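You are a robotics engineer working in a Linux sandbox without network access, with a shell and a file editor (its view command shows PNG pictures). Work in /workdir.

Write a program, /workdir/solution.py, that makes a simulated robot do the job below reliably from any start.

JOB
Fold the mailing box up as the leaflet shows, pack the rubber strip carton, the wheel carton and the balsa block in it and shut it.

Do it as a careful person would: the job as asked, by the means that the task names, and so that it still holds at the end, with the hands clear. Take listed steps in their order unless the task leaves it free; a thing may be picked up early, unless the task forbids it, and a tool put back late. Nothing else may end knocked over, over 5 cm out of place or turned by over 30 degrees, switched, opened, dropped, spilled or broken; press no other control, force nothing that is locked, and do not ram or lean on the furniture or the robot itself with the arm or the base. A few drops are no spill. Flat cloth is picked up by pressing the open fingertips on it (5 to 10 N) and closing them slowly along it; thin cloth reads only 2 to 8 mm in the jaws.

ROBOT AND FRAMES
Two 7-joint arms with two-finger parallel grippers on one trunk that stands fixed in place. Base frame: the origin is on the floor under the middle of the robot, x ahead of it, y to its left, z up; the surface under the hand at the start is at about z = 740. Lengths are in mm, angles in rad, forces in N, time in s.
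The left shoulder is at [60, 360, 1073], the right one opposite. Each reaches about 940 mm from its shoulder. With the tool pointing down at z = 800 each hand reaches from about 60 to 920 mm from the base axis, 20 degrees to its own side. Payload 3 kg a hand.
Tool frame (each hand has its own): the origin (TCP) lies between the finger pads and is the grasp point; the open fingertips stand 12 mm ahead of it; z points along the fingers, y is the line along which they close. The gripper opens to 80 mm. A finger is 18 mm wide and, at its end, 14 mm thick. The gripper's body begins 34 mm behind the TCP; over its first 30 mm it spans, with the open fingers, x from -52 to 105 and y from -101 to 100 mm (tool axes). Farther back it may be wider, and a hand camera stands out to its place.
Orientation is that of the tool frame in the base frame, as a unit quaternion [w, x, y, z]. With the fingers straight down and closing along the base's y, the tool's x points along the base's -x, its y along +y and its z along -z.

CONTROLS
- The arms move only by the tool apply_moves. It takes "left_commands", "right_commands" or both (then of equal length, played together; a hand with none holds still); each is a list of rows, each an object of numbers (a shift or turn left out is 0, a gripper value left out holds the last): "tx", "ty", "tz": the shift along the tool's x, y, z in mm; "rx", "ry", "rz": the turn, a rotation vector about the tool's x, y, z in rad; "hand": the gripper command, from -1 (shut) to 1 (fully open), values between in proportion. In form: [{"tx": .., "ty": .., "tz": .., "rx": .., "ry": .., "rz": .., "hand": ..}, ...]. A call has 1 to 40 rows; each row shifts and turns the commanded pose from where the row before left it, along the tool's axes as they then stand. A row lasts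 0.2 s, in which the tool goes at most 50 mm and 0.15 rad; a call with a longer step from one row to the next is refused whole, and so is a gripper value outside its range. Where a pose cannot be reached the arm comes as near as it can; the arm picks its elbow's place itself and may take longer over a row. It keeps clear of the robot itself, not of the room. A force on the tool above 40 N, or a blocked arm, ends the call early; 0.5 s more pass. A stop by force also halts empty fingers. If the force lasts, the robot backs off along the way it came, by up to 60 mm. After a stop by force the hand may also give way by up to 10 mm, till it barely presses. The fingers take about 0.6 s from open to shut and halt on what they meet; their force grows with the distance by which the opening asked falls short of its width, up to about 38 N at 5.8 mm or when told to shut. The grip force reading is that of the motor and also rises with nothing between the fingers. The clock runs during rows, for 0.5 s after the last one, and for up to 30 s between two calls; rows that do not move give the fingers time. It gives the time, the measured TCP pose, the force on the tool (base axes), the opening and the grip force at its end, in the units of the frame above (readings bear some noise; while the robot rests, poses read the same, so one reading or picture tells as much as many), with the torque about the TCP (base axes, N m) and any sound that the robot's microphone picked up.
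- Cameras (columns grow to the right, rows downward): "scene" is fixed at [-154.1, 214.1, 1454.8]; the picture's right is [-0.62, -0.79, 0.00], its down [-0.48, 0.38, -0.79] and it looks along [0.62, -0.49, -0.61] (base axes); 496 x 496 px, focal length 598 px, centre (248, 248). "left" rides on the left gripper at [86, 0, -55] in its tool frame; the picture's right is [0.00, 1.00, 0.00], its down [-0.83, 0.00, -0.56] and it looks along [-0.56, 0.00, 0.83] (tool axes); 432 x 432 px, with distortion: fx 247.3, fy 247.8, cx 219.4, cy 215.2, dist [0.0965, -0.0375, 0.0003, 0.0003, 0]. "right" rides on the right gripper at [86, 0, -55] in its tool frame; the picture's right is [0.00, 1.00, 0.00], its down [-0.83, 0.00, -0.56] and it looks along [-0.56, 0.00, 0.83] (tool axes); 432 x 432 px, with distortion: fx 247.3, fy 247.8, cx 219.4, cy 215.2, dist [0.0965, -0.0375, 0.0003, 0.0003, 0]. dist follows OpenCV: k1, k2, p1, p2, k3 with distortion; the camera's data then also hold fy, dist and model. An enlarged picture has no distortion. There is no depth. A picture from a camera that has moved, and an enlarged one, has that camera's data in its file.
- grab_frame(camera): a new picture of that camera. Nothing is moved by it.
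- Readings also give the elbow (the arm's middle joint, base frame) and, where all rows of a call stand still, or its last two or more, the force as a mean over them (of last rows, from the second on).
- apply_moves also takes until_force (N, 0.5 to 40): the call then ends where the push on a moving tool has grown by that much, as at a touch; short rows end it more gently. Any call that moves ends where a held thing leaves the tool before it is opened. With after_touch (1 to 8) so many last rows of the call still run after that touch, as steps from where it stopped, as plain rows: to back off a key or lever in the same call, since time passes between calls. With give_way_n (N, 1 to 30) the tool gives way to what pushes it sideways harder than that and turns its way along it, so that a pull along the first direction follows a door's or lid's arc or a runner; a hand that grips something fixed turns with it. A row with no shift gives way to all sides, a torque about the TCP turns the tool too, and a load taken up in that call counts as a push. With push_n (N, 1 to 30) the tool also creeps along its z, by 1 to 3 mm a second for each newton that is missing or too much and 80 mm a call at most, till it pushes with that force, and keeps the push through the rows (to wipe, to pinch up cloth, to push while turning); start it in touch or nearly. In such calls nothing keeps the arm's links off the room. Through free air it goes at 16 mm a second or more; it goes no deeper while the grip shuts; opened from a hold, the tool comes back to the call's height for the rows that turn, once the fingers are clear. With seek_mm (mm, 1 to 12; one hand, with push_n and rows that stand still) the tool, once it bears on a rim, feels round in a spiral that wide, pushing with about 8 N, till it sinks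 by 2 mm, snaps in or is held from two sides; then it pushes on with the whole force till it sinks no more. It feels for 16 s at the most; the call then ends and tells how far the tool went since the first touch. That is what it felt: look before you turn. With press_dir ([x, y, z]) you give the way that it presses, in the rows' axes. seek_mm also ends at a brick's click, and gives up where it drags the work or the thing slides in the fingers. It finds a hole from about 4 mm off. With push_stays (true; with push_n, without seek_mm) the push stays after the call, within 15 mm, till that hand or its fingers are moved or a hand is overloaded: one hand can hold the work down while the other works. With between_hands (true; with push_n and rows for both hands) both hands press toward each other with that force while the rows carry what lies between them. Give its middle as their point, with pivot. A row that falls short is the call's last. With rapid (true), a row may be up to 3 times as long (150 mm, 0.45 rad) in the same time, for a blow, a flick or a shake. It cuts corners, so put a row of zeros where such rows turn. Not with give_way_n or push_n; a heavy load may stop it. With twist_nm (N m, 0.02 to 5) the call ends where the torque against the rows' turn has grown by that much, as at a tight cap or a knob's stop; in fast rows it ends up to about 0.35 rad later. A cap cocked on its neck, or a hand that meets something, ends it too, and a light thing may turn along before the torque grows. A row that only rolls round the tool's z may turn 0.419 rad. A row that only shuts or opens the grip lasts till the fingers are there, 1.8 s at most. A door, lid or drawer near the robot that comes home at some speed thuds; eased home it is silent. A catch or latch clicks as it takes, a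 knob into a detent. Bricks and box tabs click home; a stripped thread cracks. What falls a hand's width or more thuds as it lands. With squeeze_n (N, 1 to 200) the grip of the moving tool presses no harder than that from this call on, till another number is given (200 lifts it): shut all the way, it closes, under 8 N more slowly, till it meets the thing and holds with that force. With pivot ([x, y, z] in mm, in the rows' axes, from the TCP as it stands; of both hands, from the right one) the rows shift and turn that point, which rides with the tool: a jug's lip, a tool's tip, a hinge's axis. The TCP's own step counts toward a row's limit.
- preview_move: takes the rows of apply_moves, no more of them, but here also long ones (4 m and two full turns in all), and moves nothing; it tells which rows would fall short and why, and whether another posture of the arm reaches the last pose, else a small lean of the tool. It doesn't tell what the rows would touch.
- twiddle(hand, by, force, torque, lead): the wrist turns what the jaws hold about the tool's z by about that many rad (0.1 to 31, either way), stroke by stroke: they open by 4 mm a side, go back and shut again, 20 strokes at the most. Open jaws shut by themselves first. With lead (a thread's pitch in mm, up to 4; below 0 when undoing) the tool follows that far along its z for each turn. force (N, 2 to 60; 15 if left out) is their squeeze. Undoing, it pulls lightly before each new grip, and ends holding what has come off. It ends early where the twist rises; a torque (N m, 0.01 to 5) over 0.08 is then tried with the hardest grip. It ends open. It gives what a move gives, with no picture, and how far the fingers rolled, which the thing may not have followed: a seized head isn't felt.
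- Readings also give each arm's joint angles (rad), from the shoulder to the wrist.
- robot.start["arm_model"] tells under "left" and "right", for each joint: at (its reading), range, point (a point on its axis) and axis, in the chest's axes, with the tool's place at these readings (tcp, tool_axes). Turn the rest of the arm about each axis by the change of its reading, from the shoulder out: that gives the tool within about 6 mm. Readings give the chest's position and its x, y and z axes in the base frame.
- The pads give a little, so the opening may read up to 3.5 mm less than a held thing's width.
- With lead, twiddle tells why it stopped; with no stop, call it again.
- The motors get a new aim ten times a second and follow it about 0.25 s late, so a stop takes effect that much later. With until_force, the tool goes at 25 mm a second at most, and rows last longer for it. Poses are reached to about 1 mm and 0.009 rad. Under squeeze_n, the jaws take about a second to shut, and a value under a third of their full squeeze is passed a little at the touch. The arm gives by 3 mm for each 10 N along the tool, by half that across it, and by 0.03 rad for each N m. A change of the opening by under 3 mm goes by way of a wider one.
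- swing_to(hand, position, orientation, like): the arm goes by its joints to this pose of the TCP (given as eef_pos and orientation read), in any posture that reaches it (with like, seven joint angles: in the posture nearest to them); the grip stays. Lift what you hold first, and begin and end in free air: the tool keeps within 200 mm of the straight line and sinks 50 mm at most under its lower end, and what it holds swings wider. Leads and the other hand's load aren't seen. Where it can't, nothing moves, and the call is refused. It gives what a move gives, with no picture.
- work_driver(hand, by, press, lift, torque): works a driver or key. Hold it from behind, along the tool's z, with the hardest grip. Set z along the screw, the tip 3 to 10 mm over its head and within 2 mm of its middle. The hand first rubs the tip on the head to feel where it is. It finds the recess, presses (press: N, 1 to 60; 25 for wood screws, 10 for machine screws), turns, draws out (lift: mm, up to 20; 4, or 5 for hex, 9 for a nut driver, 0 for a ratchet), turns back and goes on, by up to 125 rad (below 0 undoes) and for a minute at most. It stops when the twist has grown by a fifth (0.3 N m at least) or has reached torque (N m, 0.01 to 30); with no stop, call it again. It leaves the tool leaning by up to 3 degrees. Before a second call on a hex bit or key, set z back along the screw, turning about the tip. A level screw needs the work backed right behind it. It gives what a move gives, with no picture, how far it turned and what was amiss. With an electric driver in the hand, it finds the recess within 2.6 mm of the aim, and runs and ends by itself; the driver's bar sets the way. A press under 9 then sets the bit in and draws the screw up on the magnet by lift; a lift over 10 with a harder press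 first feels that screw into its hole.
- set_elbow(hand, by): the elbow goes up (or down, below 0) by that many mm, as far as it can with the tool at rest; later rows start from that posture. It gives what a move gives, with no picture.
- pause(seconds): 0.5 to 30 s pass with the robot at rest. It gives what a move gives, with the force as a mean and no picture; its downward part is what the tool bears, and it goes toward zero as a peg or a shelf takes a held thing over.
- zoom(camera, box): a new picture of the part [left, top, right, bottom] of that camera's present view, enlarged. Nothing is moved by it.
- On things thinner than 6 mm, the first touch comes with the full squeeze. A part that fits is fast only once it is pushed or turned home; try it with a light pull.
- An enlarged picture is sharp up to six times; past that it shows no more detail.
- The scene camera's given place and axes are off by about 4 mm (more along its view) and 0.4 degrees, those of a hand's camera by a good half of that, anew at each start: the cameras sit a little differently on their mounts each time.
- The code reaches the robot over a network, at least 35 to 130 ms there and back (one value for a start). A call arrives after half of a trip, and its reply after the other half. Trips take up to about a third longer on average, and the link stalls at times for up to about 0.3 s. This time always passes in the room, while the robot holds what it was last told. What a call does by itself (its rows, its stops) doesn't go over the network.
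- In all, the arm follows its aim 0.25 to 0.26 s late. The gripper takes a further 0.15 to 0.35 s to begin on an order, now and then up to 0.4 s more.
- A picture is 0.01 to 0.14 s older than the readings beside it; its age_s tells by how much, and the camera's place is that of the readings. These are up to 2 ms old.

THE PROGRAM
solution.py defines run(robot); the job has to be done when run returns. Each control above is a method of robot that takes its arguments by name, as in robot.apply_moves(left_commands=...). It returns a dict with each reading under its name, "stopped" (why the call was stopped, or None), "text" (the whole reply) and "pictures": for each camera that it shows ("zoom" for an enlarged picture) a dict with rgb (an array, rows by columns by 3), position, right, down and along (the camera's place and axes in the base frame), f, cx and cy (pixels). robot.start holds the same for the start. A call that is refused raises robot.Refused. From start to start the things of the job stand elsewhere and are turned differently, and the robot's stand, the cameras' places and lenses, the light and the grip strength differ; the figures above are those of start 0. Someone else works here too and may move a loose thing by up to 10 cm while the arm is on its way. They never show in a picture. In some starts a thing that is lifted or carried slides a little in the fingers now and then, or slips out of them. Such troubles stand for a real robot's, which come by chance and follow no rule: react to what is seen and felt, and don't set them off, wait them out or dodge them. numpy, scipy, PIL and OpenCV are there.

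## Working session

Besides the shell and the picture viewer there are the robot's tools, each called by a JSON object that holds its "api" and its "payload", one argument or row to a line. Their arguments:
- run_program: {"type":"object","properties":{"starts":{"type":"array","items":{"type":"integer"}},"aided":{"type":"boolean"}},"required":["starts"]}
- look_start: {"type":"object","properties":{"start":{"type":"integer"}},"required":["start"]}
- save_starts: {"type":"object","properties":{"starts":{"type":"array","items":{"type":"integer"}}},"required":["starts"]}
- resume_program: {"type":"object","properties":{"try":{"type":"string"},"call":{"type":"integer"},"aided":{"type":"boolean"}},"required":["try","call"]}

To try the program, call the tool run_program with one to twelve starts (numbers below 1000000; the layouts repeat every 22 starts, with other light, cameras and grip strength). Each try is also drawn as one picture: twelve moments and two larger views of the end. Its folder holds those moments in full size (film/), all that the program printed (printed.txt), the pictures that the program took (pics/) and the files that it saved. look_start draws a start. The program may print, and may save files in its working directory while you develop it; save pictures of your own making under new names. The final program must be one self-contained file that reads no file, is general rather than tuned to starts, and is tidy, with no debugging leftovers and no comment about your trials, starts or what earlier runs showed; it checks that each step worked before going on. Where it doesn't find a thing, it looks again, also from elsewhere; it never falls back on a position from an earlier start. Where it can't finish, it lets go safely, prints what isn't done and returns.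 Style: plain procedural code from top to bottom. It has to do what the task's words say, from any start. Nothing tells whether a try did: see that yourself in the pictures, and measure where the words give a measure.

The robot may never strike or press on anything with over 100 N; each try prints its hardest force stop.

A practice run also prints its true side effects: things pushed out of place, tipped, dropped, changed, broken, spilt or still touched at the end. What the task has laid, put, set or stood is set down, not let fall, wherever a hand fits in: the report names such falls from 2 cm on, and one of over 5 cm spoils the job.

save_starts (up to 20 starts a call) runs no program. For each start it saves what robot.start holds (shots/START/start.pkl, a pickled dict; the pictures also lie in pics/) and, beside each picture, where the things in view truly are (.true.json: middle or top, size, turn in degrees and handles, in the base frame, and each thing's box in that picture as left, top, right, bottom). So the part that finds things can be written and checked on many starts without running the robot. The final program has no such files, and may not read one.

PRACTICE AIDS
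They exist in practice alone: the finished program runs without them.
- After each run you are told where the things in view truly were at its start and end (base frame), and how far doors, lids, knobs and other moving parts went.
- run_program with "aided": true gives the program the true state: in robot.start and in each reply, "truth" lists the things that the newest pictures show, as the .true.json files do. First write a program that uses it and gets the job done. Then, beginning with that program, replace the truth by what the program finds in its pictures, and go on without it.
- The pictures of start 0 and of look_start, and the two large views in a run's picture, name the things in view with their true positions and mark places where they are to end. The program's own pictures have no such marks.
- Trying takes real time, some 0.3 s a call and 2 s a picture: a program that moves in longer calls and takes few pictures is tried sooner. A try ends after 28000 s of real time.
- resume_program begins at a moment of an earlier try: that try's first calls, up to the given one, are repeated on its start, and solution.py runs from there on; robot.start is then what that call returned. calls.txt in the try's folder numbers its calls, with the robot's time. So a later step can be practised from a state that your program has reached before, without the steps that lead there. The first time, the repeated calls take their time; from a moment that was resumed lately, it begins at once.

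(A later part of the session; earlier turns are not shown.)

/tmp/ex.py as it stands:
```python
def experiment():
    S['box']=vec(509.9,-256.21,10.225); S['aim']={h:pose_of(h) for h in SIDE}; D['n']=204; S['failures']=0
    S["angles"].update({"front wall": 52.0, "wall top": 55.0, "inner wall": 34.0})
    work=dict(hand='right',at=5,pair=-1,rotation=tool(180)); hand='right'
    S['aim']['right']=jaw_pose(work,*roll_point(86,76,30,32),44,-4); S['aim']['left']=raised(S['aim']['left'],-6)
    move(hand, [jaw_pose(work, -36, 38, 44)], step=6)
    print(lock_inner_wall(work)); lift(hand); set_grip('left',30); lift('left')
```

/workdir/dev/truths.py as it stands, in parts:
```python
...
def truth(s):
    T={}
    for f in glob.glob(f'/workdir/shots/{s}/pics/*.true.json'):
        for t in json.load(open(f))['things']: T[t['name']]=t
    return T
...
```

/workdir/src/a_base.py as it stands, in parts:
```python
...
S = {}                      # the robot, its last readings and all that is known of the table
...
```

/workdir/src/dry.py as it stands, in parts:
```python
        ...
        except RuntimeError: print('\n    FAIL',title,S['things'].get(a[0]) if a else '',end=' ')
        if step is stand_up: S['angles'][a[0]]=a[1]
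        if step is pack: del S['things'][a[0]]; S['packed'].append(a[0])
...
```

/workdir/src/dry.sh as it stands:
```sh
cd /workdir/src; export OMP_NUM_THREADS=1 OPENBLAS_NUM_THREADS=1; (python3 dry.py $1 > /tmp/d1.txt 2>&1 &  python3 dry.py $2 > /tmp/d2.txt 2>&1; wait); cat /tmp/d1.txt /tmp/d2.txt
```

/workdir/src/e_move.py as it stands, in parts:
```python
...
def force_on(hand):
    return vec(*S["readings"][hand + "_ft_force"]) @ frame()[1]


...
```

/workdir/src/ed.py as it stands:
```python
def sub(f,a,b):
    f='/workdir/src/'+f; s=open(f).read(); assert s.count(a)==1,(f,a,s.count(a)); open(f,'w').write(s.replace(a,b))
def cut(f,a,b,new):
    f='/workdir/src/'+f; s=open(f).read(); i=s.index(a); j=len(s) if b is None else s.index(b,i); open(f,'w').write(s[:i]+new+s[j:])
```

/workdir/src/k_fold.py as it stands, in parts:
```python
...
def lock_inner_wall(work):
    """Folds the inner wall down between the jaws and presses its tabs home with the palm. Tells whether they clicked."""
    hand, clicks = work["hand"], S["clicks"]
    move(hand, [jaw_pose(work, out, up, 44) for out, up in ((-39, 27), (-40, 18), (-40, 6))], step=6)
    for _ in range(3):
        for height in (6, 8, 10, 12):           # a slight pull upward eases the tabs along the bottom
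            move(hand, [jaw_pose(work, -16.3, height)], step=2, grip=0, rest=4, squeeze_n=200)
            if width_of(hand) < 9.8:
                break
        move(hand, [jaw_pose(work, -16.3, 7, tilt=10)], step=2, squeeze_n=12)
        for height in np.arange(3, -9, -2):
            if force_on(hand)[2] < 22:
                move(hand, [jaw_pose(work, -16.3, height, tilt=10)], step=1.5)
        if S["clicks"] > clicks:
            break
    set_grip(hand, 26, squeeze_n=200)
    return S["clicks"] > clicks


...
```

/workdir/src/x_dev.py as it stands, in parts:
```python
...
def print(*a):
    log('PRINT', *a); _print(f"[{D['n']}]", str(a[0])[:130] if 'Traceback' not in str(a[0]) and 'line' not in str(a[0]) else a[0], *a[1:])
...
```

{"api": "resume_program", "payload": {
  "try": "058_start18",
  "call": 204,
  "aided": true
}}

```text
start 18: the program ran to its end; ended at 460 s after 12 calls; force stops 0; side effects: none; picture: runs/064_start18/film.png
truly, at the start (base frame, mm): mailing box middle [481.0, -321.0, 741.0], turned -12.0 degrees; rubber strip carton middle [644.0, -500.0, 754.0], turned 96.0 degrees; mailing box inside top [481.0, -319.0, 743.0], turned -12.0 degrees; wheel carton middle [350.0, -562.0, 753.0], turned -170.0 degrees; balsa block middle [571.0, -578.0, 752.0], turned 75.0 degrees; mailing box lid flap middle [543.0, -37.0, 741.0], turned to 0.0 degrees (shut 90.0, open 0.0); mailing box left lid wing middle [418.0, -101.0, 741.0], turned to 0.0 degrees (shut 90.0, open 0.0); mailing box lid middle [524.0, -127.0, 741.0], turned to 0.0 degrees (shut 90.0, open 0.0); mailing box inner wall middle [448.0, -471.0, 741.0], turned to 0.0 degrees (shut 90.0, open 0.0); mailing box wall top middle [454.0, -446.0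, 741.0], turned to -0.0 degrees (shut 90.0, open 0.0); mailing box front wall middle [459.0, -421.0, 741.0], turned to -0.0 degrees (shut 90.0, open 0.0); mailing box back wall middle [503.0, -222.0, 741.0], turned to -0.0 degrees (shut 90.0, open 0.0); mailing box left back ear middle [387.0, -197.0, 741.0], turned to 0.0 degrees (shut 90.0, open 0.0); mailing box right lid wing middle [631.0, -148.0, 741.0], turned to 0.0 degrees (shut 90.0, open 0.0); mailing box left front ear middle [343.0, -397.0, 741.0], turned to -0.0 degrees (shut 90.0, open 0.0); mailing box right front ear middle [575.0, -448.0, 741.0], turned to -0.0 degrees (shut 90.0, open 0.0)
truly, at the end (base frame, mm): mailing box middle [512.0, -255.0, 741.0], turned 11.0 degrees; rubber strip carton middle [644.0, -500.0, 754.0], turned 96.0 degrees; mailing box inside top [512.0, -253.0, 743.0], turned 11.0 degrees; wheel carton middle [350.0, -562.0, 753.0], turned -170.0 degrees; balsa block middle [571.0, -578.0, 752.0], turned 75.0 degrees; mailing box wall top middle [526.0, -330.0, 787.0], turned to 80.9 degrees (shut 90.0, open 0.0); mailing box left back ear middle [428.0, -195.0, 764.0], turned to 93.5 degrees (shut 90.0, open 0.0); mailing box inner wall middle [525.0, -326.0, 765.0], turned to 98.1 degrees (shut 90.0, open 0.0); mailing box front wall middle [527.0, -333.0, 764.0], turned to 89.4 degrees (shut 90.0, open 0.0); mailing box left side middle [417.0, -273.0, 764.0], turned to 89.4 degrees (shut 90.0, open 0.0); mailing box right front ear middle [593.0, -317.0, 765.0], turned to 89.6 degrees (shut 90.0, open 0.0); mailing box left front ear middle [459.0, -342.0, 764.0], turned to 89.6 degrees (shut 90.0, open 0.0); mailing box right side middle [608.0, -237.0, 764.0],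 turned to 88.7 degrees (shut 90.0, open 0.0); mailing box back wall middle [494.0, -155.0, 742.0], turned to 0.0 degrees (shut 90.0, open 0.0); mailing box left lid wing middle [368.0, -77.0, 742.0], turned to 0.1 degrees (shut 90.0, open 0.0); mailing box right back ear middle [569.0, -169.0, 764.0], turned to 93.8 degrees (shut 90.0, open 0.0)
truly, parts that move: mailing box lid flap turns from 90 (shut) to 0 (open) degrees: 0 at the start, 0 to 0 on the way, 0 at the end; mailing box left lid wing turns from 90 (shut) to 0 (open) degrees: 0 at the start, 0 to 0.1 on the way, 0.1 at the end; mailing box lid turns from 90 (shut) to 0 (open) degrees: 0 at the start, -0.2 to 0 on the way, -0 at the end; mailing box inner wall turns from 90 (shut) to 0 (open) degrees: 0 at the start, 0 to 108.7 on the way, 98.1 at the end; mailing box wall top turns from 90 (shut) to 0 (open) degrees: -0 at the start, -0 to 97.4 on the way, 80.9 at the end; mailing box front wall turns from 90 (shut) to 0 (open) degrees: -0 at the start, -0 to 90.6 on the way, 89.4 at the end; mailing box back wall turns from 90 (shut) to 0 (open) degrees: -0 at the start, -0 to 0.2 on the way, 0 at the end; mailing box left back ear turns from 90 (shut) to 0 (open) degrees: 0 at the start, 0 to 93.5 on the way, 93.5 at the end
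[213] True
t 460.3 LS89 RS89 LF90 RF90 LB94 RB94 FW89 WT81 IW98
```

{"api": "resume_program", "payload": {
  "try": "058_start18",
  "call": 204,
  "aided": true
}}

```text
start 18: the program ran to its end; ended at 460 s after 12 calls; force stops 0; side effects: none; picture: runs/065_start18/film.png
truly, at the start (base frame, mm): mailing box middle [481.0, -321.0, 741.0], turned -12.0 degrees; rubber strip carton middle [644.0, -500.0, 754.0], turned 96.0 degrees; mailing box inside top [481.0, -319.0, 743.0], turned -12.0 degrees; wheel carton middle [350.0, -562.0, 753.0], turned -170.0 degrees; balsa block middle [571.0, -578.0, 752.0], turned 75.0 degrees; mailing box lid flap middle [543.0, -37.0, 741.0], turned to 0.0 degrees (shut 90.0, open 0.0); mailing box left lid wing middle [418.0, -101.0, 741.0], turned to 0.0 degrees (shut 90.0, open 0.0); mailing box lid middle [524.0, -127.0, 741.0], turned to 0.0 degrees (shut 90.0, open 0.0); mailing box inner wall middle [448.0, -471.0, 741.0], turned to 0.0 degrees (shut 90.0, open 0.0); mailing box wall top middle [454.0, -446.0, 741.0], turned to -0.0 degrees (shut 90.0, open 0.0); mailing box front wall middle [459.0, -421.0, 741.0], turned to -0.0 degrees (shut 90.0, open 0.0); mailing box back wall middle [503.0, -222.0, 741.0], turned to -0.0 degrees (shut 90.0, open 0.0); mailing box left back ear middle [387.0, -197.0, 741.0], turned to 0.0 degrees (shut 90.0, open 0.0); mailing box right lid wing middle [631.0, -148.0, 741.0], turned to 0.0 degrees (shut 90.0, open 0.0); mailing box left front ear middle [343.0, -397.0, 741.0], turned to -0.0 degrees (shut 90.0, open 0.0); mailing box right front ear middle [575.0, -448.0, 741.0], turned to -0.0 degrees (shut 90.0, open 0.0)
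truly, at the end (base frame, mm): mailing box middle [512.0, -255.0, 741.0], turned 11.0 degrees; rubber strip carton middle [644.0, -500.0, 754.0], turned 96.0 degrees; mailing box inside top [512.0, -253.0, 743.0], turned 11.0 degrees; wheel carton middle [350.0, -562.0, 753.0], turned -170.0 degrees; balsa block middle [571.0, -578.0, 752.0], turned 75.0 degrees; mailing box wall top middle [526.0, -330.0, 787.0], turned to 81.0 degrees (shut 90.0, open 0.0); mailing box left back ear middle [428.0, -195.0, 764.0], turned to 93.5 degrees (shut 90.0, open 0.0); mailing box inner wall middle [525.0, -326.0, 765.0], turned to 97.9 degrees (shut 90.0, open 0.0); mailing box front wall middle [526.0, -333.0, 764.0], turned to 89.4 degrees (shut 90.0, open 0.0); mailing box left side middle [417.0, -273.0, 764.0], turned to 89.5 degrees (shut 90.0, open 0.0); mailing box right front ear middle [593.0, -317.0, 765.0], turned to 89.6 degrees (shut 90.0, open 0.0); mailing box left front ear middle [459.0, -342.0, 764.0], turned to 89.6 degrees (shut 90.0, open 0.0); mailing box right side middle [607.0, -237.0, 764.0], turned to 88.7 degrees (shut 90.0, open 0.0); mailing box back wall middle [493.0, -155.0, 742.0], turned to 0.0 degrees (shut 90.0, open 0.0); mailing box left lid wing middle [368.0, -77.0, 742.0], turned to 0.1 degrees (shut 90.0, open 0.0); mailing box right back ear middle [569.0, -169.0, 764.0], turned to 93.8 degrees (shut 90.0, open 0.0)
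truly, parts that move: mailing box lid flap turns from 90 (shut) to 0 (open) degrees: 0 at the start, 0 to 0 on the way, 0 at the end; mailing box left lid wing turns from 90 (shut) to 0 (open) degrees: 0 at the start, 0 to 0.1 on the way, 0.1 at the end; mailing box lid turns from 90 (shut) to 0 (open) degrees: 0 at the start, -0.2 to 0 on the way, -0 at the end; mailing box inner wall turns from 90 (shut) to 0 (open) degrees: 0 at the start, 0 to 108.8 on the way, 97.9 at the end; mailing box wall top turns from 90 (shut) to 0 (open) degrees: -0 at the start, -0 to 97.6 on the way, 81 at the end; mailing box front wall turns from 90 (shut) to 0 (open) degrees: -0 at the start, -0 to 90.6 on the way, 89.4 at the end; mailing box back wall turns from 90 (shut) to 0 (open) degrees: -0 at the start, -0 to 0.2 on the way, 0 at the end; mailing box left back ear turns from 90 (shut) to 0 (open) degrees: 0 at the start, 0 to 93.5 on the way, 93.5 at the end
[213] True
t 460.4 LS90 RS89 LF90 RF90 LB94 RB94 FW89 WT81 IW98
```

```bash
cd /workdir/src && for r in $(ls ../runs | tail -2); do ./lg $r 0 999 171; echo; done
```

```text
205 r [6.1 -76.9 40.9] F [-0. -0.8 10.] w 43.4 | o [0.7 2.6 18.1] | LS90 RS90 LF90 RF94 LB94 RB94 FW91 WT97 IW12 | [1.5 2.] yaw 0.8
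206 r [5.1 -71.6 6.7] F [-0.2 2.7 1.5] w 44.4 | o [0.8 1.2 17.6] | RS91 RF92 FW90 IW55 | [1.5 2.] yaw 0.8
207 r [5.7 -76.1 5.8] F [-0.2 -1.9 2.1] w 9.1 | o [0.1 -2.1 16.4] | RS88 RF90 WT71 IW109 | [1.1 0.] yaw -0.2
208 r [5. -75. 6.2] F [-2.9 0.8 -1.8] w 9.2 | o [0.5 -1.9 16.4] | WT74 IW106 | [2.3 0.8] yaw 0.8
209 r [5. -75. 6.1] F [-6. 0.4 9.4] w 9.2 | o [1.3 -2.6 15.2] | | [2.3 0.8] yaw 0.8
210 r [5.1 -74.8 5.5] F [-7.9 -0.1 16.3] w 9.3 | o [2.2 -2.4 15.6] | LS89 RS89 WT80 IW101 | [2.3 0.8] yaw 0.8
211 SOUND heard: click, click
211 r [5.2 -74.9 5.4] F [-6.9 -3.1 19.] w 9.2 | o [2.2 -2. 14.9] | IW100 | [2.3 0.8] yaw 0.8
212 r [5.3 -74.9 5.3] F [-10.9 -0.8 22.9] w 9.3 | o [2.7 -2.8 16.3] | WT81 | [2.3 0.8] yaw 0.8
213 r [5.2 -74.7 5.5] F [0.4 1.3 -0.2] w 26.4 | o [1. -1.3 15.9] | FW89 IW98 | [2.3 0.8] yaw 0.8
213 PRINT True
214 r [5.2 -76.1 133.] F [0.3 -0.3 0.4] w 26.4 | o [1.4 -1.4 16.2] | | [2.3 0.8] yaw 0.8
215 l [-94.7 49. 22.3] F [0.3 0.6 0.2] w 29.9 | o [-0.1 0.2 0.3] | | [2.3 0.8] yaw 0.8
216 l [-94.8 51. 126.1] F [1.1 0.3 -0.4] w 29.9 | o [-0. -0.1 1.1] | | [2.3 0.8] yaw 0.8

205 r [6.1 -76.9 40.9] F [-0. -0.8 10.] w 43.4 | o [0.7 2.6 18.1] | LS90 RS90 LF90 RF94 LB94 RB94 FW91 WT97 IW12 | [1.5 2.] yaw 0.8
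206 r [5.8 -71.2 6.8] F [0. 2.8 1.4] w 44.5 | o [0.2 1.3 17.9] | RS91 RF92 FW90 WT98 IW54 | [1.5 2.] yaw 0.8
207 r [5.8 -76.3 5.9] F [0.4 -3.3 2.6] w 9.1 | o [0.1 -0.7 17.9] | RS88 RF90 WT71 IW109 | [1.1 0.] yaw -0.2
208 r [4.9 -75.2 6.2] F [-2.3 0.7 -2.] w 9.2 | o [0.4 -1.1 16.5] | WT73 IW107 | [2.3 0.8] yaw 0.8
209 r [5. -75.1 6.2] F [-3.6 -1.3 8.2] w 9.2 | o [0.8 -1.7 15.3] | WT74 IW106 | [2.3 0.8] yaw 0.8
210 r [5.1 -75.2 5.5] F [-7.5 -0.6 15.8] w 9.2 | o [2. -1.5 16.1] | RS89 WT79 IW101 | [2.3 0.8] yaw 0.8
211 SOUND heard: click, click
211 r [5.3 -75.2 5.3] F [-6.2 -1.7 19.4] w 9.2 | o [1.5 -2. 16.6] | WT80 IW100 | [2.3 0.8] yaw 0.8
212 r [5.4 -75.1 5.1] F [-9.2 -1.8 25.4] w 9.3 | o [1.5 -2.9 15.3] | WT81 | [2.3 0.8] yaw 0.8
213 r [5.5 -75. 5.4] F [0.2 0.1 -0.3] w 26.5 | o [-0.6 -1.4 17.] | FW89 IW98 | [2.3 0.8] yaw 0.8
213 PRINT True
214 r [5.4 -76. 133.1] F [0.1 -0.3 0.5] w 26.5 | o [1.3 -0.3 15.4] | | [2.3 0.8] yaw 0.8
215 l [-94.9 49. 22.3] F [0.3 0.1 -0.4] w 29.9 | o [-0.6 1.2 -0.1] | | [2.3 0.8] yaw 0.8
216 l [-95.4 51.4 126.] F [1.3 -0.3 -0.3] w 29.9 | o [-0.4 0.9 -0.2] | | [2.3 0.8] yaw 0.8
```

```bash
cd /workdir/src && sed -i 's/tilt=10/tilt=15/g; s/jaw_pose(work, -22, 6, 10, tilt=15)/jaw_pose(work, -22, 9, 10, tilt=15)/; s/np.arange(3, -9, -2)/np.arange(5, -7, -2)/' k_fold.py && ./mkd ../runs/058_start18/state07.pkl /tmp/ex.py
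```

```text
resume at call 159 after fold in the right back ear
```

{"api": "resume_program", "payload": {
  "try": "058_start18",
  "call": 204,
  "aided": true
}}

```text
start 18: the program ran to its end; ended at 464 s after 13 calls; force stops 0; side effects: none; picture: runs/066_start18/film.png
truly, at the start (base frame, mm): mailing box middle [481.0, -321.0, 741.0], turned -12.0 degrees; rubber strip carton middle [644.0, -500.0, 754.0], turned 96.0 degrees; mailing box inside top [481.0, -319.0, 743.0], turned -12.0 degrees; wheel carton middle [350.0, -562.0, 753.0], turned -170.0 degrees; balsa block middle [571.0, -578.0, 752.0], turned 75.0 degrees; mailing box lid flap middle [543.0, -37.0, 741.0], turned to 0.0 degrees (shut 90.0, open 0.0); mailing box left lid wing middle [418.0, -101.0, 741.0], turned to 0.0 degrees (shut 90.0, open 0.0); mailing box lid middle [524.0, -127.0, 741.0], turned to 0.0 degrees (shut 90.0, open 0.0); mailing box inner wall middle [448.0, -471.0, 741.0], turned to 0.0 degrees (shut 90.0, open 0.0); mailing box wall top middle [454.0, -446.0, 741.0], turned to -0.0 degrees (shut 90.0, open 0.0); mailing box front wall middle [459.0, -421.0, 741.0], turned to -0.0 degrees (shut 90.0, open 0.0); mailing box back wall middle [503.0, -222.0, 741.0], turned to -0.0 degrees (shut 90.0, open 0.0); mailing box left back ear middle [387.0, -197.0, 741.0], turned to 0.0 degrees (shut 90.0, open 0.0); mailing box right lid wing middle [631.0, -148.0, 741.0], turned to 0.0 degrees (shut 90.0, open 0.0); mailing box left front ear middle [343.0, -397.0, 741.0], turned to -0.0 degrees (shut 90.0, open 0.0); mailing box right front ear middle [575.0, -448.0, 741.0], turned to -0.0 degrees (shut 90.0, open 0.0)
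truly, at the end (base frame, mm): mailing box middle [513.0, -255.0, 741.0], turned 11.0 degrees; rubber strip carton middle [644.0, -500.0, 754.0], turned 96.0 degrees; mailing box inside top [512.0, -253.0, 743.0], turned 11.0 degrees; wheel carton middle [350.0, -562.0, 753.0], turned -170.0 degrees; balsa block middle [571.0, -578.0, 752.0], turned 75.0 degrees; mailing box wall top middle [527.0, -329.0, 787.0], turned to 81.7 degrees (shut 90.0, open 0.0); mailing box inner wall middle [526.0, -326.0, 765.0], turned to 97.3 degrees (shut 90.0, open 0.0); mailing box front wall middle [527.0, -333.0, 764.0], turned to 89.4 degrees (shut 90.0, open 0.0); mailing box left back ear middle [429.0, -195.0, 764.0], turned to 93.5 degrees (shut 90.0, open 0.0); mailing box left side middle [418.0, -273.0, 764.0], turned to 89.4 degrees (shut 90.0, open 0.0); mailing box right front ear middle [594.0, -317.0, 765.0], turned to 89.6 degrees (shut 90.0, open 0.0); mailing box left front ear middle [460.0, -342.0, 764.0], turned to 89.6 degrees (shut 90.0, open 0.0); mailing box right side middle [608.0, -237.0, 764.0], turned to 88.8 degrees (shut 90.0, open 0.0); mailing box back wall middle [494.0, -155.0, 741.0], turned to -0.0 degrees (shut 90.0, open 0.0); mailing box left lid wing middle [368.0, -77.0, 742.0], turned to 0.1 degrees (shut 90.0, open 0.0); mailing box right back ear middle [569.0, -169.0, 764.0], turned to 93.8 degrees (shut 90.0, open 0.0)
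truly, parts that move: mailing box lid flap turns from 90 (shut) to 0 (open) degrees: 0 at the start, 0 to 0 on the way, 0 at the end; mailing box left lid wing turns from 90 (shut) to 0 (open) degrees: 0 at the start, 0 to 0.1 on the way, 0.1 at the end; mailing box lid turns from 90 (shut) to 0 (open) degrees: 0 at the start, -0.2 to 0 on the way, 0 at the end; mailing box inner wall turns from 90 (shut) to 0 (open) degrees: 0 at the start, 0 to 108.9 on the way, 97.3 at the end; mailing box wall top turns from 90 (shut) to 0 (open) degrees: -0 at the start, -0 to 97.7 on the way, 81.7 at the end; mailing box front wall turns from 90 (shut) to 0 (open) degrees: -0 at the start, -0 to 90.6 on the way, 89.4 at the end; mailing box back wall turns from 90 (shut) to 0 (open) degrees: -0 at the start, -0 to 0.4 on the way, -0 at the end; mailing box left back ear turns from 90 (shut) to 0 (open) degrees: 0 at the start, 0 to 93.5 on the way, 93.5 at the end
[214] True
t 463.7 LS89 RS89 LF90 RF90 LB94 RB94 FW89 WT82 IW97
```

```bash
cd /workdir/src && for r in $(ls ../runs | tail -1); do ./lg $r 0 999 171; echo; done
```

```text
205 r [6.1 -76.4 40.7] F [-0.5 -0.8 10.6] w 43.4 | o [0.4 3. 18.1] | LS90 RS91 LF90 RF94 LB94 RB94 FW91 WT98 IW13 | [1.5 2.] yaw 0.8
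206 r [5.2 -71.2 6.3] F [0.6 1.4 2.4] w 44.5 | o [0.5 0.9 17.2] | RF92 FW90 IW54 | [1.3 1.] yaw 0.8
207 r [5.5 -75.2 6.3] F [-3.1 0.4 2.7] w 12.4 | o [0.9 -3.3 14.8] | RS88 RF90 WT70 IW105 | [1.9 -1.2] yaw -0.2
208 r [6.2 -75.7 7.2] F [-1.2 -0.9 -2.4] w 9.2 | o [0.7 -0.8 17.1] | WT71 IW109 | [2.1 -0.2] yaw -0.2 z 2 tilt 1
209 SOUND heard: click, click
209 r [4.8 -74.6 7.] F [-7.4 0.6 3.] w 9.3 | o [1.8 -1.8 16.4] | LS89 RS89 WT81 IW100 | [3.4 1.6] yaw 0.8
210 r [4.9 -74.7 7.] F [-7.4 -0.8 9.9] w 9.3 | o [2.8 -2.2 16.5] | | [3.4 1.6] yaw 0.8
211 r [4.9 -74.7 7.] F [-12.2 -1.5 16.1] w 9.3 | o [2.9 -2.7 15.2] | | [3.4 1.6] yaw 0.8
212 r [5. -74.6 7.] F [-13. -1.2 18.4] w 9.3 | o [3.5 -2.7 15.9] | | [3.4 1.6] yaw 0.8
213 r [5.1 -74.5 6.9] F [-14.9 -1.7 24.6] w 9.3 | o [3.4 -3.6 16.] | WT82 IW99 | [3.4 1.6] yaw 0.8
214 r [5. -74.6 7.1] F [-0.5 -0.5 0.2] w 26.4 | o [1.7 -1.5 16.] | FW89 IW97 | [3.4 1.6] yaw 0.8
214 PRINT True
215 r [5.8 -77.6 129.8] F [-0.3 -1.3 0.5] w 26.4 | o [2.6 -3.6 15.7] | | [3.4 1.6] yaw 0.8
216 l [-94.2 49. 22.6] F [0.1 -0.2 -0.3] w 29.9 | o [-0.3 0.5 0.5] | | [3.3 0.6] yaw 0.8
217 l [-95.9 51.7 127.3] F [0.8 -0.2 0.2] w 29.9 | o [-0.1 0.7 -0.4] | | [3.3 0.6] yaw 0.8
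```

```bash
cd /workdir/src && python3 - <<'E'
exec(open('ed.py').read())
sub('k_fold.py','''            if force_on(hand)[2] < 22:
''','''            if force_on(hand)[2] < 22 and S["clicks"] < clicks + 2:
''')
E
cat vt.py vmap.py /tmp/t2.py vp.py ld.py; ls ../runs/*/survey.pkl; cat /workdir/dev/truths.py
```

```text
from ld import *
ns=globals()
for f in 'a_base b_arm c_model d_plan e_move f_see g_find h_things i_look j_carry k_fold l_pack m_lid n_run'.split():
    try: exec(open(f'/workdir/src/{f}.py').read(),ns)
    except FileNotFoundError: pass
np.set_printoptions(precision=2,suppress=True,linewidth=170)
LAY=sorted(int(f.split('_start')[1].split('/')[0]) for f in glob.glob('/workdir/runs/*/survey.pkl')); LAY=sorted(set(LAY))
def load(n):
    d=read_survey(n); S.update(mounts={h:np.zeros(6) for h in SIDE},angles={k:0.0 for k in PANELS},things={},box=None,packed=[],tried=[])
    t=d['T']['mailing box']; d['box']=vec(*t['centre'][:2],t['yaw'])
    d['P']=[prepare(p,p['hand'],p['joints']) for p in d['pics']]; return d
import sys,time; sys.path.insert(0,'/workdir/src')
exec(open('/workdir/src/vt.py').read())
sys.path.insert(0,'/workdir/dev'); from truths import truth; ims=[]
for n in LAY:
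    d=load(n); S['box']=d['box']; fit_box(d['P'][2:],True); t0=time.time()
    for name in THINGS:
        t=d['T'][name]; S['things'][name]=vec(*t['centre'][:2],t['yaw'])
    map_table(d['P'])
    pts=grid_points(MAP_CORNER,MAP_SHAPE,CELL,0)
    acc=np.zeros(MAP_SHAPE+(3,)); w=np.zeros(MAP_SHAPE)
    for p in d['P']:
        k=in_view(p,pts)*(500/np.linalg.norm(pts-p['position'],axis=-1))**8; acc+=k[...,None]*sample(p['rgb'],project(p,pts)); w+=k
    im=(acc/np.maximum(w,1e-9)[...,None]).astype(np.uint8).copy()
    for m,c in ((S['table']>0,(0,255,0)),(S['clutter'][0][1]==0,(0,0,255)),(S['clutter'][1][1]==0,(255,0,0))):
        cv2.drawContours(im,cv2.findContours(m.astype(np.uint8),cv2.RETR_LIST,cv2.CHAIN_APPROX_NONE)[0],-1,c,1)
    t=d['T'].get('box leaflet') or truth(n).get('box leaflet') or dict(centre=[0,0],size=[1,1,1],yaw=0); cv2.polylines(im,[to_cells(to_base(vec((1,1,0),(1,-1,0),(-1,-1,0),(-1,1,0))*t['size']/2,(*t['centre'][:2],t['yaw'])))],True,(255,255,0))
    ims.append(im[:250][::-1,::-1]); print(n,round(time.time()-t0,1),end='; ')
save([ims[i:i+4] for i in range(0,13,4)])
import sys; sys.argv=['x']
exec(open('/workdir/src/vp.py').read())
d=load(17); S['box']=d['box']
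for name in THINGS:
    t=d['T'][name]; S['things'][name]=vec(*t['centre'][:2],t['yaw'])
map_table(d['P']); pts=grid_points(MAP_CORNER,MAP_SHAPE,CELL,0)
rgb=np.zeros((*MAP_SHAPE,3)); w=np.zeros(MAP_SHAPE)
for P in d['P']:
    sh=in_view(P,pts)*(500/np.linalg.norm(pts-P['position'],axis=-1))**4; rgb+=sample(P['rgb'],project(P,pts))*sh[...,None]; w+=sh
im=(rgb/np.maximum(w,1e-9)[...,None]).astype(np.uint8); im=cv2.resize(im,None,fx=2,fy=2)
for (h,a),c in zip(S['clutter'],((0,0,255),(0,255,0),(255,0,0))):
    cv2.drawContours(im,cv2.findContours(cv2.resize((a==0).astype(np.uint8),None,fx=2,fy=2),cv2.RETR_LIST,cv2.CHAIN_APPROX_NONE)[0],-1,c,1)
t=d['T']['box leaflet']; print(t)
c=to_base(vec((1,1,0),(1,-1,0),(-1,-1,0),(-1,1,0))*t['size']/2,(*t['centre'][:2],t['yaw'])); cv2.polylines(im,[2*to_cells(c)],True,(255,0,255),1)
o=transfer_option('rubber strip carton', tool(-155, 30, 25), vec(733,109,123), 0, 34)[0]; j,ok=posture_for('left',o['poses'][1],15); b=balls_of('left',j)
for q,r in zip(b,BALLS[:,4]):
    if q[2]-r<TABLE+275: cv2.circle(im,tuple(2*to_cells(q)),int(r/2),(0,255,255),1)
print(np.c_[b[:21]-[0,0,740],BALLS[:21,4]].round())
save([[im[::-1,::-1]]])
import sys; sys.path.insert(0,'/workdir/src')
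exec(open('/workdir/src/vt.py').read())
TN={'left wing':'left lid wing','right wing':'right lid wing','flap':'lid flap'}
def pics(run): return {p['n']:p for p in pickle.load(open(glob.glob(f'/workdir/runs/{run}')[0]+'/pics.pkl','rb'))}
def setup(p,true_box=False,true_angles=False):
    S.update(mounts=p['mounts'],angles=dict(p['angles']),things=dict(p['things']),box=None if p['box'] is None else p['box'].copy(),packed=[],tried=[])
    t=p['T'].get('mailing box')
    if true_box: S['box']=vec(*t['centre'][:2],t['yaw'])
    if true_angles:
        for k in PANELS:
            q=p['T'].get('mailing box '+TN.get(k,k))
            if q: S['angles'][k]=q['now']
    return prepare(p,p['hand'],p['joints'])
def overlay(p,P,k=2,edges=True):
    im=cv2.resize(p['rgb'],None,fx=k,fy=k,interpolation=cv2.INTER_CUBIC)
    if edges and S['box'] is not None:
        E=box_edges(); E=E[unhidden(P,E[:,0])]
        for e,q in zip(E,project(P,to_base(E[:,0]))): cv2.circle(im,tuple(np.round((q+.5)*k*16-8).astype(int)),int(1.2*16),(255,0,0) if e[2].any() else (0,0,255),-1,cv2.LINE_AA,4)
    cv2.putText(im,f"{p['n']} {p['hand']}",(5,20),0,0.7,(0,120,0),2); return im[:int(300*k)]
def state(run,k,n):
    st=pickle.load(open(f'/workdir/runs/{run}/state{k:02d}.pkl','rb')); S.update(st['S'],tried=[]); p=pics(run)[n]; S['readings']={}
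    for h in SIDE:
        F=link_frames(h,p['joints'][h])[7]; x,y,z,w=Rotation.from_matrix(F[:3,:3]).as_quat()
        S['readings'].update({h+'_joint angles':p['joints'][h],h+'_eef_pos':F[:3,3],h+'_orientation':[w,x,y,z]})
if __name__=='__main__' and len(sys.argv)>2:
    A=pics(sys.argv[1]); ims=[]
    for n in sys.argv[2:]:
        p=A[int(n)]; ims.append(overlay(p,setup(p,True),1.5))
    save([ims[i:i+2] for i in range(0,len(ims),2)])
import pickle,glob,numpy as np,cv2
def read_survey(n):
    f=sorted(glob.glob(f'/workdir/runs/*_start{n}/survey.pkl'))[-1]; return pickle.load(open(f,'rb'))
def save(rows,f='/tmp/a.png',scale=1):
    W=max(sum(i.shape[1] for i in r) for r in rows)
    im=np.vstack([np.pad(np.hstack(r),((0,0),(0,W-sum(i.shape[1] for i in r)),(0,0))) for r in rows])
    cv2.imwrite(f,cv2.resize(im,None,fx=scale,fy=scale,interpolation=cv2.INTER_AREA if scale<1 else cv2.INTER_CUBIC)[...,::-1])
../runs/043_start0/survey.pkl
../runs/043_start17/survey.pkl
../runs/043_start9/survey.pkl
../runs/044_start1/survey.pkl
../runs/044_start10/survey.pkl
../runs/044_start11/survey.pkl
../runs/044_start2/survey.pkl
../runs/044_start3/survey.pkl
../runs/044_start4/survey.pkl
../runs/044_start5/survey.pkl
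../runs/044_start6/survey.pkl
../runs/044_start7/survey.pkl
../runs/044_start8/survey.pkl
../runs/047_start0/survey.pkl
../runs/047_start1/survey.pkl
../runs/047_start9/survey.pkl
../runs/048_start0/survey.pkl
../runs/048_start13/survey.pkl
../runs/048_start9/survey.pkl
../runs/049_start0/survey.pkl
../runs/049_start13/survey.pkl
../runs/049_start2/survey.pkl
../runs/049_start3/survey.pkl
../runs/049_start9/survey.pkl
../runs/058_start0/survey.pkl
../runs/058_start12/survey.pkl
../runs/058_start13/survey.pkl
../runs/058_start14/survey.pkl
../runs/058_start15/survey.pkl
../runs/058_start16/survey.pkl
../runs/058_start17/survey.pkl
../runs/058_start18/survey.pkl
../runs/058_start19/survey.pkl
../runs/058_start2/survey.pkl
../runs/058_start20/survey.pkl
../runs/058_start21/survey.pkl
import json,glob,pickle,numpy as np
def truth(s):
    T={}
    for f in glob.glob(f'/workdir/shots/{s}/pics/*.true.json'):
        for t in json.load(open(f))['things']: T[t['name']]=t
    return T
def start(s): return pickle.load(open(f'/workdir/shots/{s}/start.pkl','rb'))
```

```bash
cd /workdir/src && sed -i "s/d\['T'\]\[name\]; S\['things'\]\[name\]=/d['T'].get(name) or truth(n)[name]; S['things'][name]=/; s/^exec(open('\/workdir\/src\/vt.py').read())/&\nsys.path.insert(0,'\/workdir\/dev'); from truths import truth/" dry.py && sed -i "s/if step is stand_up: S\['angles'\]\[a\[0\]\]=a\[1\]/if step is stand_up: S['angles'][a[0]]=a[2]+2/" dry.py && time sh dry.sh "12 14 15 16 17" "18 19 20 21"
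```

```text
== 12 [ 489. -255.   20.] ls l90@62 r-90@-52 | rs l90@62 r-90@-52 | lfe r0 l90@148 | rfe r180 l90@148 | lbe l90 r-90@-105 | rbe l90 r-90@-60 | fw r180@-25 l90@50 | ru | wh | ba | lw l90@243 r-90@152 | rw r-90@181 l90@245 | cf l180@-58 r0@185 | sl l-90@-125 r-90@-25 | 13 s

== 14 [584. 175.  35.] ls r-90@-62 l90@52 | 
    carry l -1 [525. 150.  20.] rs l180@62 r-90@-58 | lfe r-90 l90@60 | rfe r0 l90@148 | lbe l90 r-90@-60 | rbe l180 r-90@-105 | fw r180@-25 l90@50 | 
    fetch [860.  87. 169.] [725.  87. 169.] l-155@0 50.0 ru | 
    fetch [805. -58. -33.] [700. -28. -33.] r0@0 18.0 wh | ba | lw r-90@181 l90@255 | 
    carry l -1 [585.  75.  40.] rw l90@243 r-90@152 | cf l0@58 r180@185 | sl l-90@125 r-90@25 | 20 s

== 15 [576. 118.  67.] ls r-90@-62 l90@52 | rs l90@62 r-90@-52 | lfe r90 l90@148 | rfe l180 r-90@245 | lbe r-90 l90@245 | rbe l90 r-90@-60 | fw r180@-25 l90@50 | 
    fetch [838. -14. 171.] [718. -74. 171.] r-180@0 30.0 ru | 
    fetch [832. 123. -59.] [757. 123. -59.] l90@0 38.0 wh | ba | lw r-90@181 l90@255 | rw l90@243 r-90@152 | cf r180@-58 l0@185 | 
    carry l -1 [600.   0.  30.] sl l90@125 r-90@25 | 19 s

== 16 [522. 160.  37.] ls r-90@-62 l90@52 | rs l90@62 r-90@-52 | lfe r-90 l90@60 | rfe r0 l90@148 | lbe l90 r-90@-105 | rbe l90 r-90@-60 | fw r180@-25 l90@50 | 
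    fetch [ 836.  184. -172.] [ 761.  199. -172.] l-180@0 18.0 ru | wh | ba | lw r-90@181 l90@255 | 
    carry l -1 [600.  60.  40.] rw l90@243 r-90@152 | cf l0@58 r180@185 | 
    carry l -1 [585.  90.  20.] sl l90@-125 r-90@-25 | 19 s

== 17 [615. 152.  84.] ls r90@62 l-90@-52 | rs l90@62 r-90@-52 | lfe r180 l90@148 | 
    carry l -1 [525. 120.   0.] rfe r-90 l90@60 | lbe l90 r-90@-60 | rbe l90 r-90@-60 | fw r180@-25 l90@50 | 
    FAIL pack the rubber strip carton [898. 109. 123.] wh | 
    fetch [818. -98. -44.] [ 743. -128.  -44.] r0@0 18.0 ba | 
    carry l -1 [555.  60.  10.] lw r-90@181 l90@245 | 
    carry l -1 [540.  60.  30.] rw l90@243 r-90@152 | cf l0@58 r180@185 | 
    carry l -1 [555.  60.  10.] sl l90@-125 r-90@-25 | 38 s

== 18 [ 481. -321.  -12.] ls l90@62 r-90@-52 | rs r-90@-62 l90@52 | lfe r-180 l90@148 | rfe r-90 l90@60 | lbe l90 r-90@-60 | rbe r-90 l90@245 | fw r0@25 l90@50 | ru | wh | ba | lw r-90@181 l90@245 | rw l90@243 r-90@152 | cf l180@-58 r0@185 | sl l90@-125 r-90@-25 | 13 s

== 19 [595.  86.  78.] ls r-90@-62 l90@58 | rs l90@62 r-90@-52 | lfe r90 l90@148 | rfe l90 r-90@245 | lbe r-90 l90@245 | rbe l90 r-90@-60 | 
    carry l -1 [555.  60.   0.] fw r0@25 l90@50 | 
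    fetch [860. 123.  51.] [740. 123.  51.] l-25@0 50.0 ru | 
    fetch [ 892. -113. -139.] [ 727.  -98. -139.] r-180@0 30.0 wh | ba | lw r-90@181 l90@245 | 
    carry l -1 [570.  45.  20.] rw l90@243 r-90@152 | 
    carry l -1 [600.   0.  30.] cf l0@58 r180@185 | sl l90@125 r-90@25 | 19 s

== 20 [ 564. -282.    1.] ls l90@62 r-90@-52 | 
    carry l -1 [ 465. -195.   30.] rs l90@62 r-90@-52 | lfe r-90 l90@60 | rfe r-90 l90@148 | lbe l90 r-90@-105 | rbe l90 r-90@-60 | fw r0@25 l90@50 | 
    fetch [ 636. -536. -111.] [ 591. -476. -111.] r-25@0 20.0 ru | wh | ba | lw l90@243 r-90@152 | rw r-90@181 l90@245 | cf l0@58 r180@185 | sl l-90@125 r-90@25 | 17 s

== 21 [531. 131.  30.] ls r-90@-62 l90@52 | rs l180@62 r-90@-58 | lfe r-90 l90@60 | rfe r180 l90@148 | lbe l90 r-90@-60 | rbe l180 r-90@-105 | fw r180@-25 l90@50 | 
    fetch [ 876.  113. -149.] [ 711.   53. -104.] l-180@0 44.0 ru | 
    fetch [803. -33. 125.] [713.  57. 125.] l-180@0 18.0 wh | ba | lw r-90@181 l90@255 | 
    carry l -1 [600. -15.  40.] rw l90@243 r-90@152 | cf l0@58 r180@185 | sl l-90@125 r-90@25 | 20 s
real	1m50.979s
user	2m52.609s
sys	0m0.722s
```

```bash
cd /workdir/src && sed -i "s/t=d\['T'\]\['box leaflet'\]/sys.path.insert(0,'\/workdir\/dev'); from truths import truth; t=d['T'].get('box leaflet') or truth(17).get('box leaflet') or dict(centre=[0,0],size=[1,1,1],yaw=0)/" /tmp/t2.py && python3 /tmp/t2.py | head -3; ls ../shots/17/pics
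```

```text
{'centre': [0, 0], 'size': [1, 1, 1], 'yaw': 0}
[[310. 319. 368.  58.]
 [261. 327. 361.  60.]
000_left.json
000_left.png
000_left.true.json
000_right.json
000_right.png
000_right.true.json
000_scene.json
000_scene.png
000_scene.true.json
```

View /tmp/a.png

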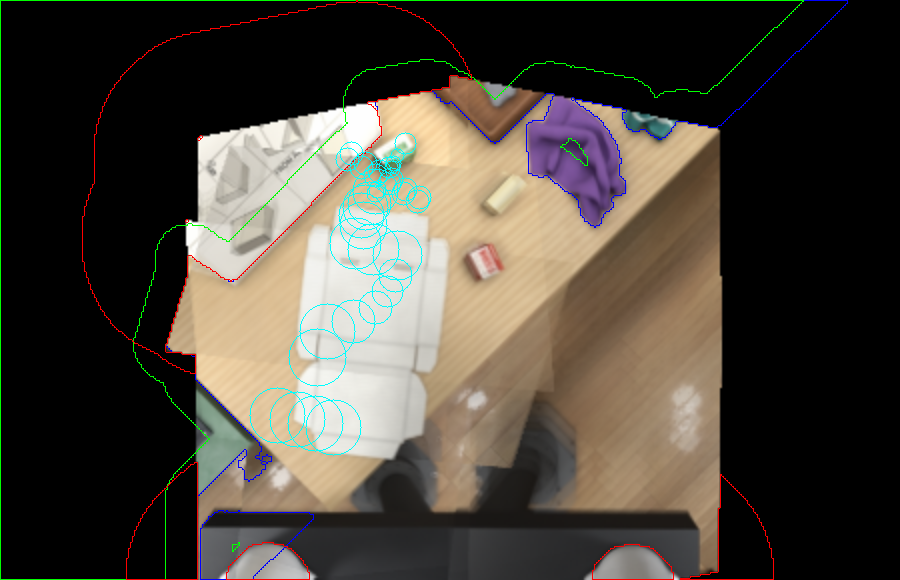

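View /workdir/shots/17/pics/000_scene.png

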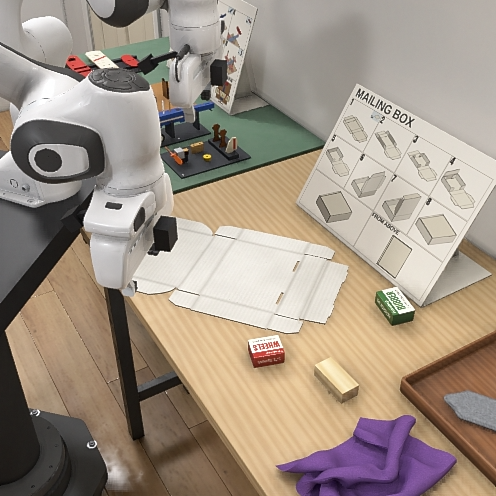

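```bash
cd /workdir/src && python3 - <<'E'
import sys; sys.path.insert(0,'/workdir/dev'); from truths import truth
import pickle,glob
for n in range(0,44):
    T=truth(n)
    for k,t in T.items():
        if 'leaflet' in k: print(n,k,{a:t[a] for a in t if a in('centre','size','yaw','tilt')})
print(list(truth(17)))
E
```

```text
1 box leaflet {'centre': [812.0, 371.0, 873.0], 'size': [420.0, 193.0, 265.0], 'yaw': -50.0, 'tilt': 0}
9 box leaflet {'centre': [827.0, 112.0, 873.0], 'size': [420.0, 193.0, 265.0], 'yaw': -97.0, 'tilt': 0}
13 box leaflet {'centre': [759.0, 470.0, 873.0], 'size': [420.0, 193.0, 265.0], 'yaw': -50.0, 'tilt': 0}
14 box leaflet {'centre': [802.0, 395.0, 873.0], 'size': [420.0, 193.0, 265.0], 'yaw': -49.0, 'tilt': 0}
16 box leaflet {'centre': [738.0, 488.0, 873.0], 'size': [420.0, 193.0, 265.0], 'yaw': -27.0, 'tilt': 0}
21 box leaflet {'centre': [749.0, 411.0, 873.0], 'size': [420.0, 193.0, 265.0], 'yaw': -62.0, 'tilt': 0}
33 box leaflet {'centre': [778.0, 156.0, 873.0], 'size': [420.0, 193.0, 265.0], 'yaw': -82.0, 'tilt': 0}
35 box leaflet {'centre': [759.0, 470.0, 873.0], 'size': [420.0, 193.0, 265.0], 'yaw': -50.0, 'tilt': 0}
38 box leaflet {'centre': [738.0, 488.0, 873.0], 'size': [420.0, 193.0, 265.0], 'yaw': -27.0, 'tilt': 0}
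43 box leaflet {'centre': [749.0, 411.0, 873.0], 'size': [420.0, 193.0, 265.0], 'yaw': -62.0, 'tilt': 0}
['mailing box', 'rubber strip carton', 'mailing box inside', 'wheel carton', 'balsa block', 'mailing box back wall', 'mailing box right back ear', 'mailing box lid', 'mailing box right lid wing', 'mailing box left side', 'mailing box left back ear', 'mailing box right side', 'mailing box left lid wing', 'mailing box left front ear', 'mailing box front wall', 'mailing box right front ear']
```

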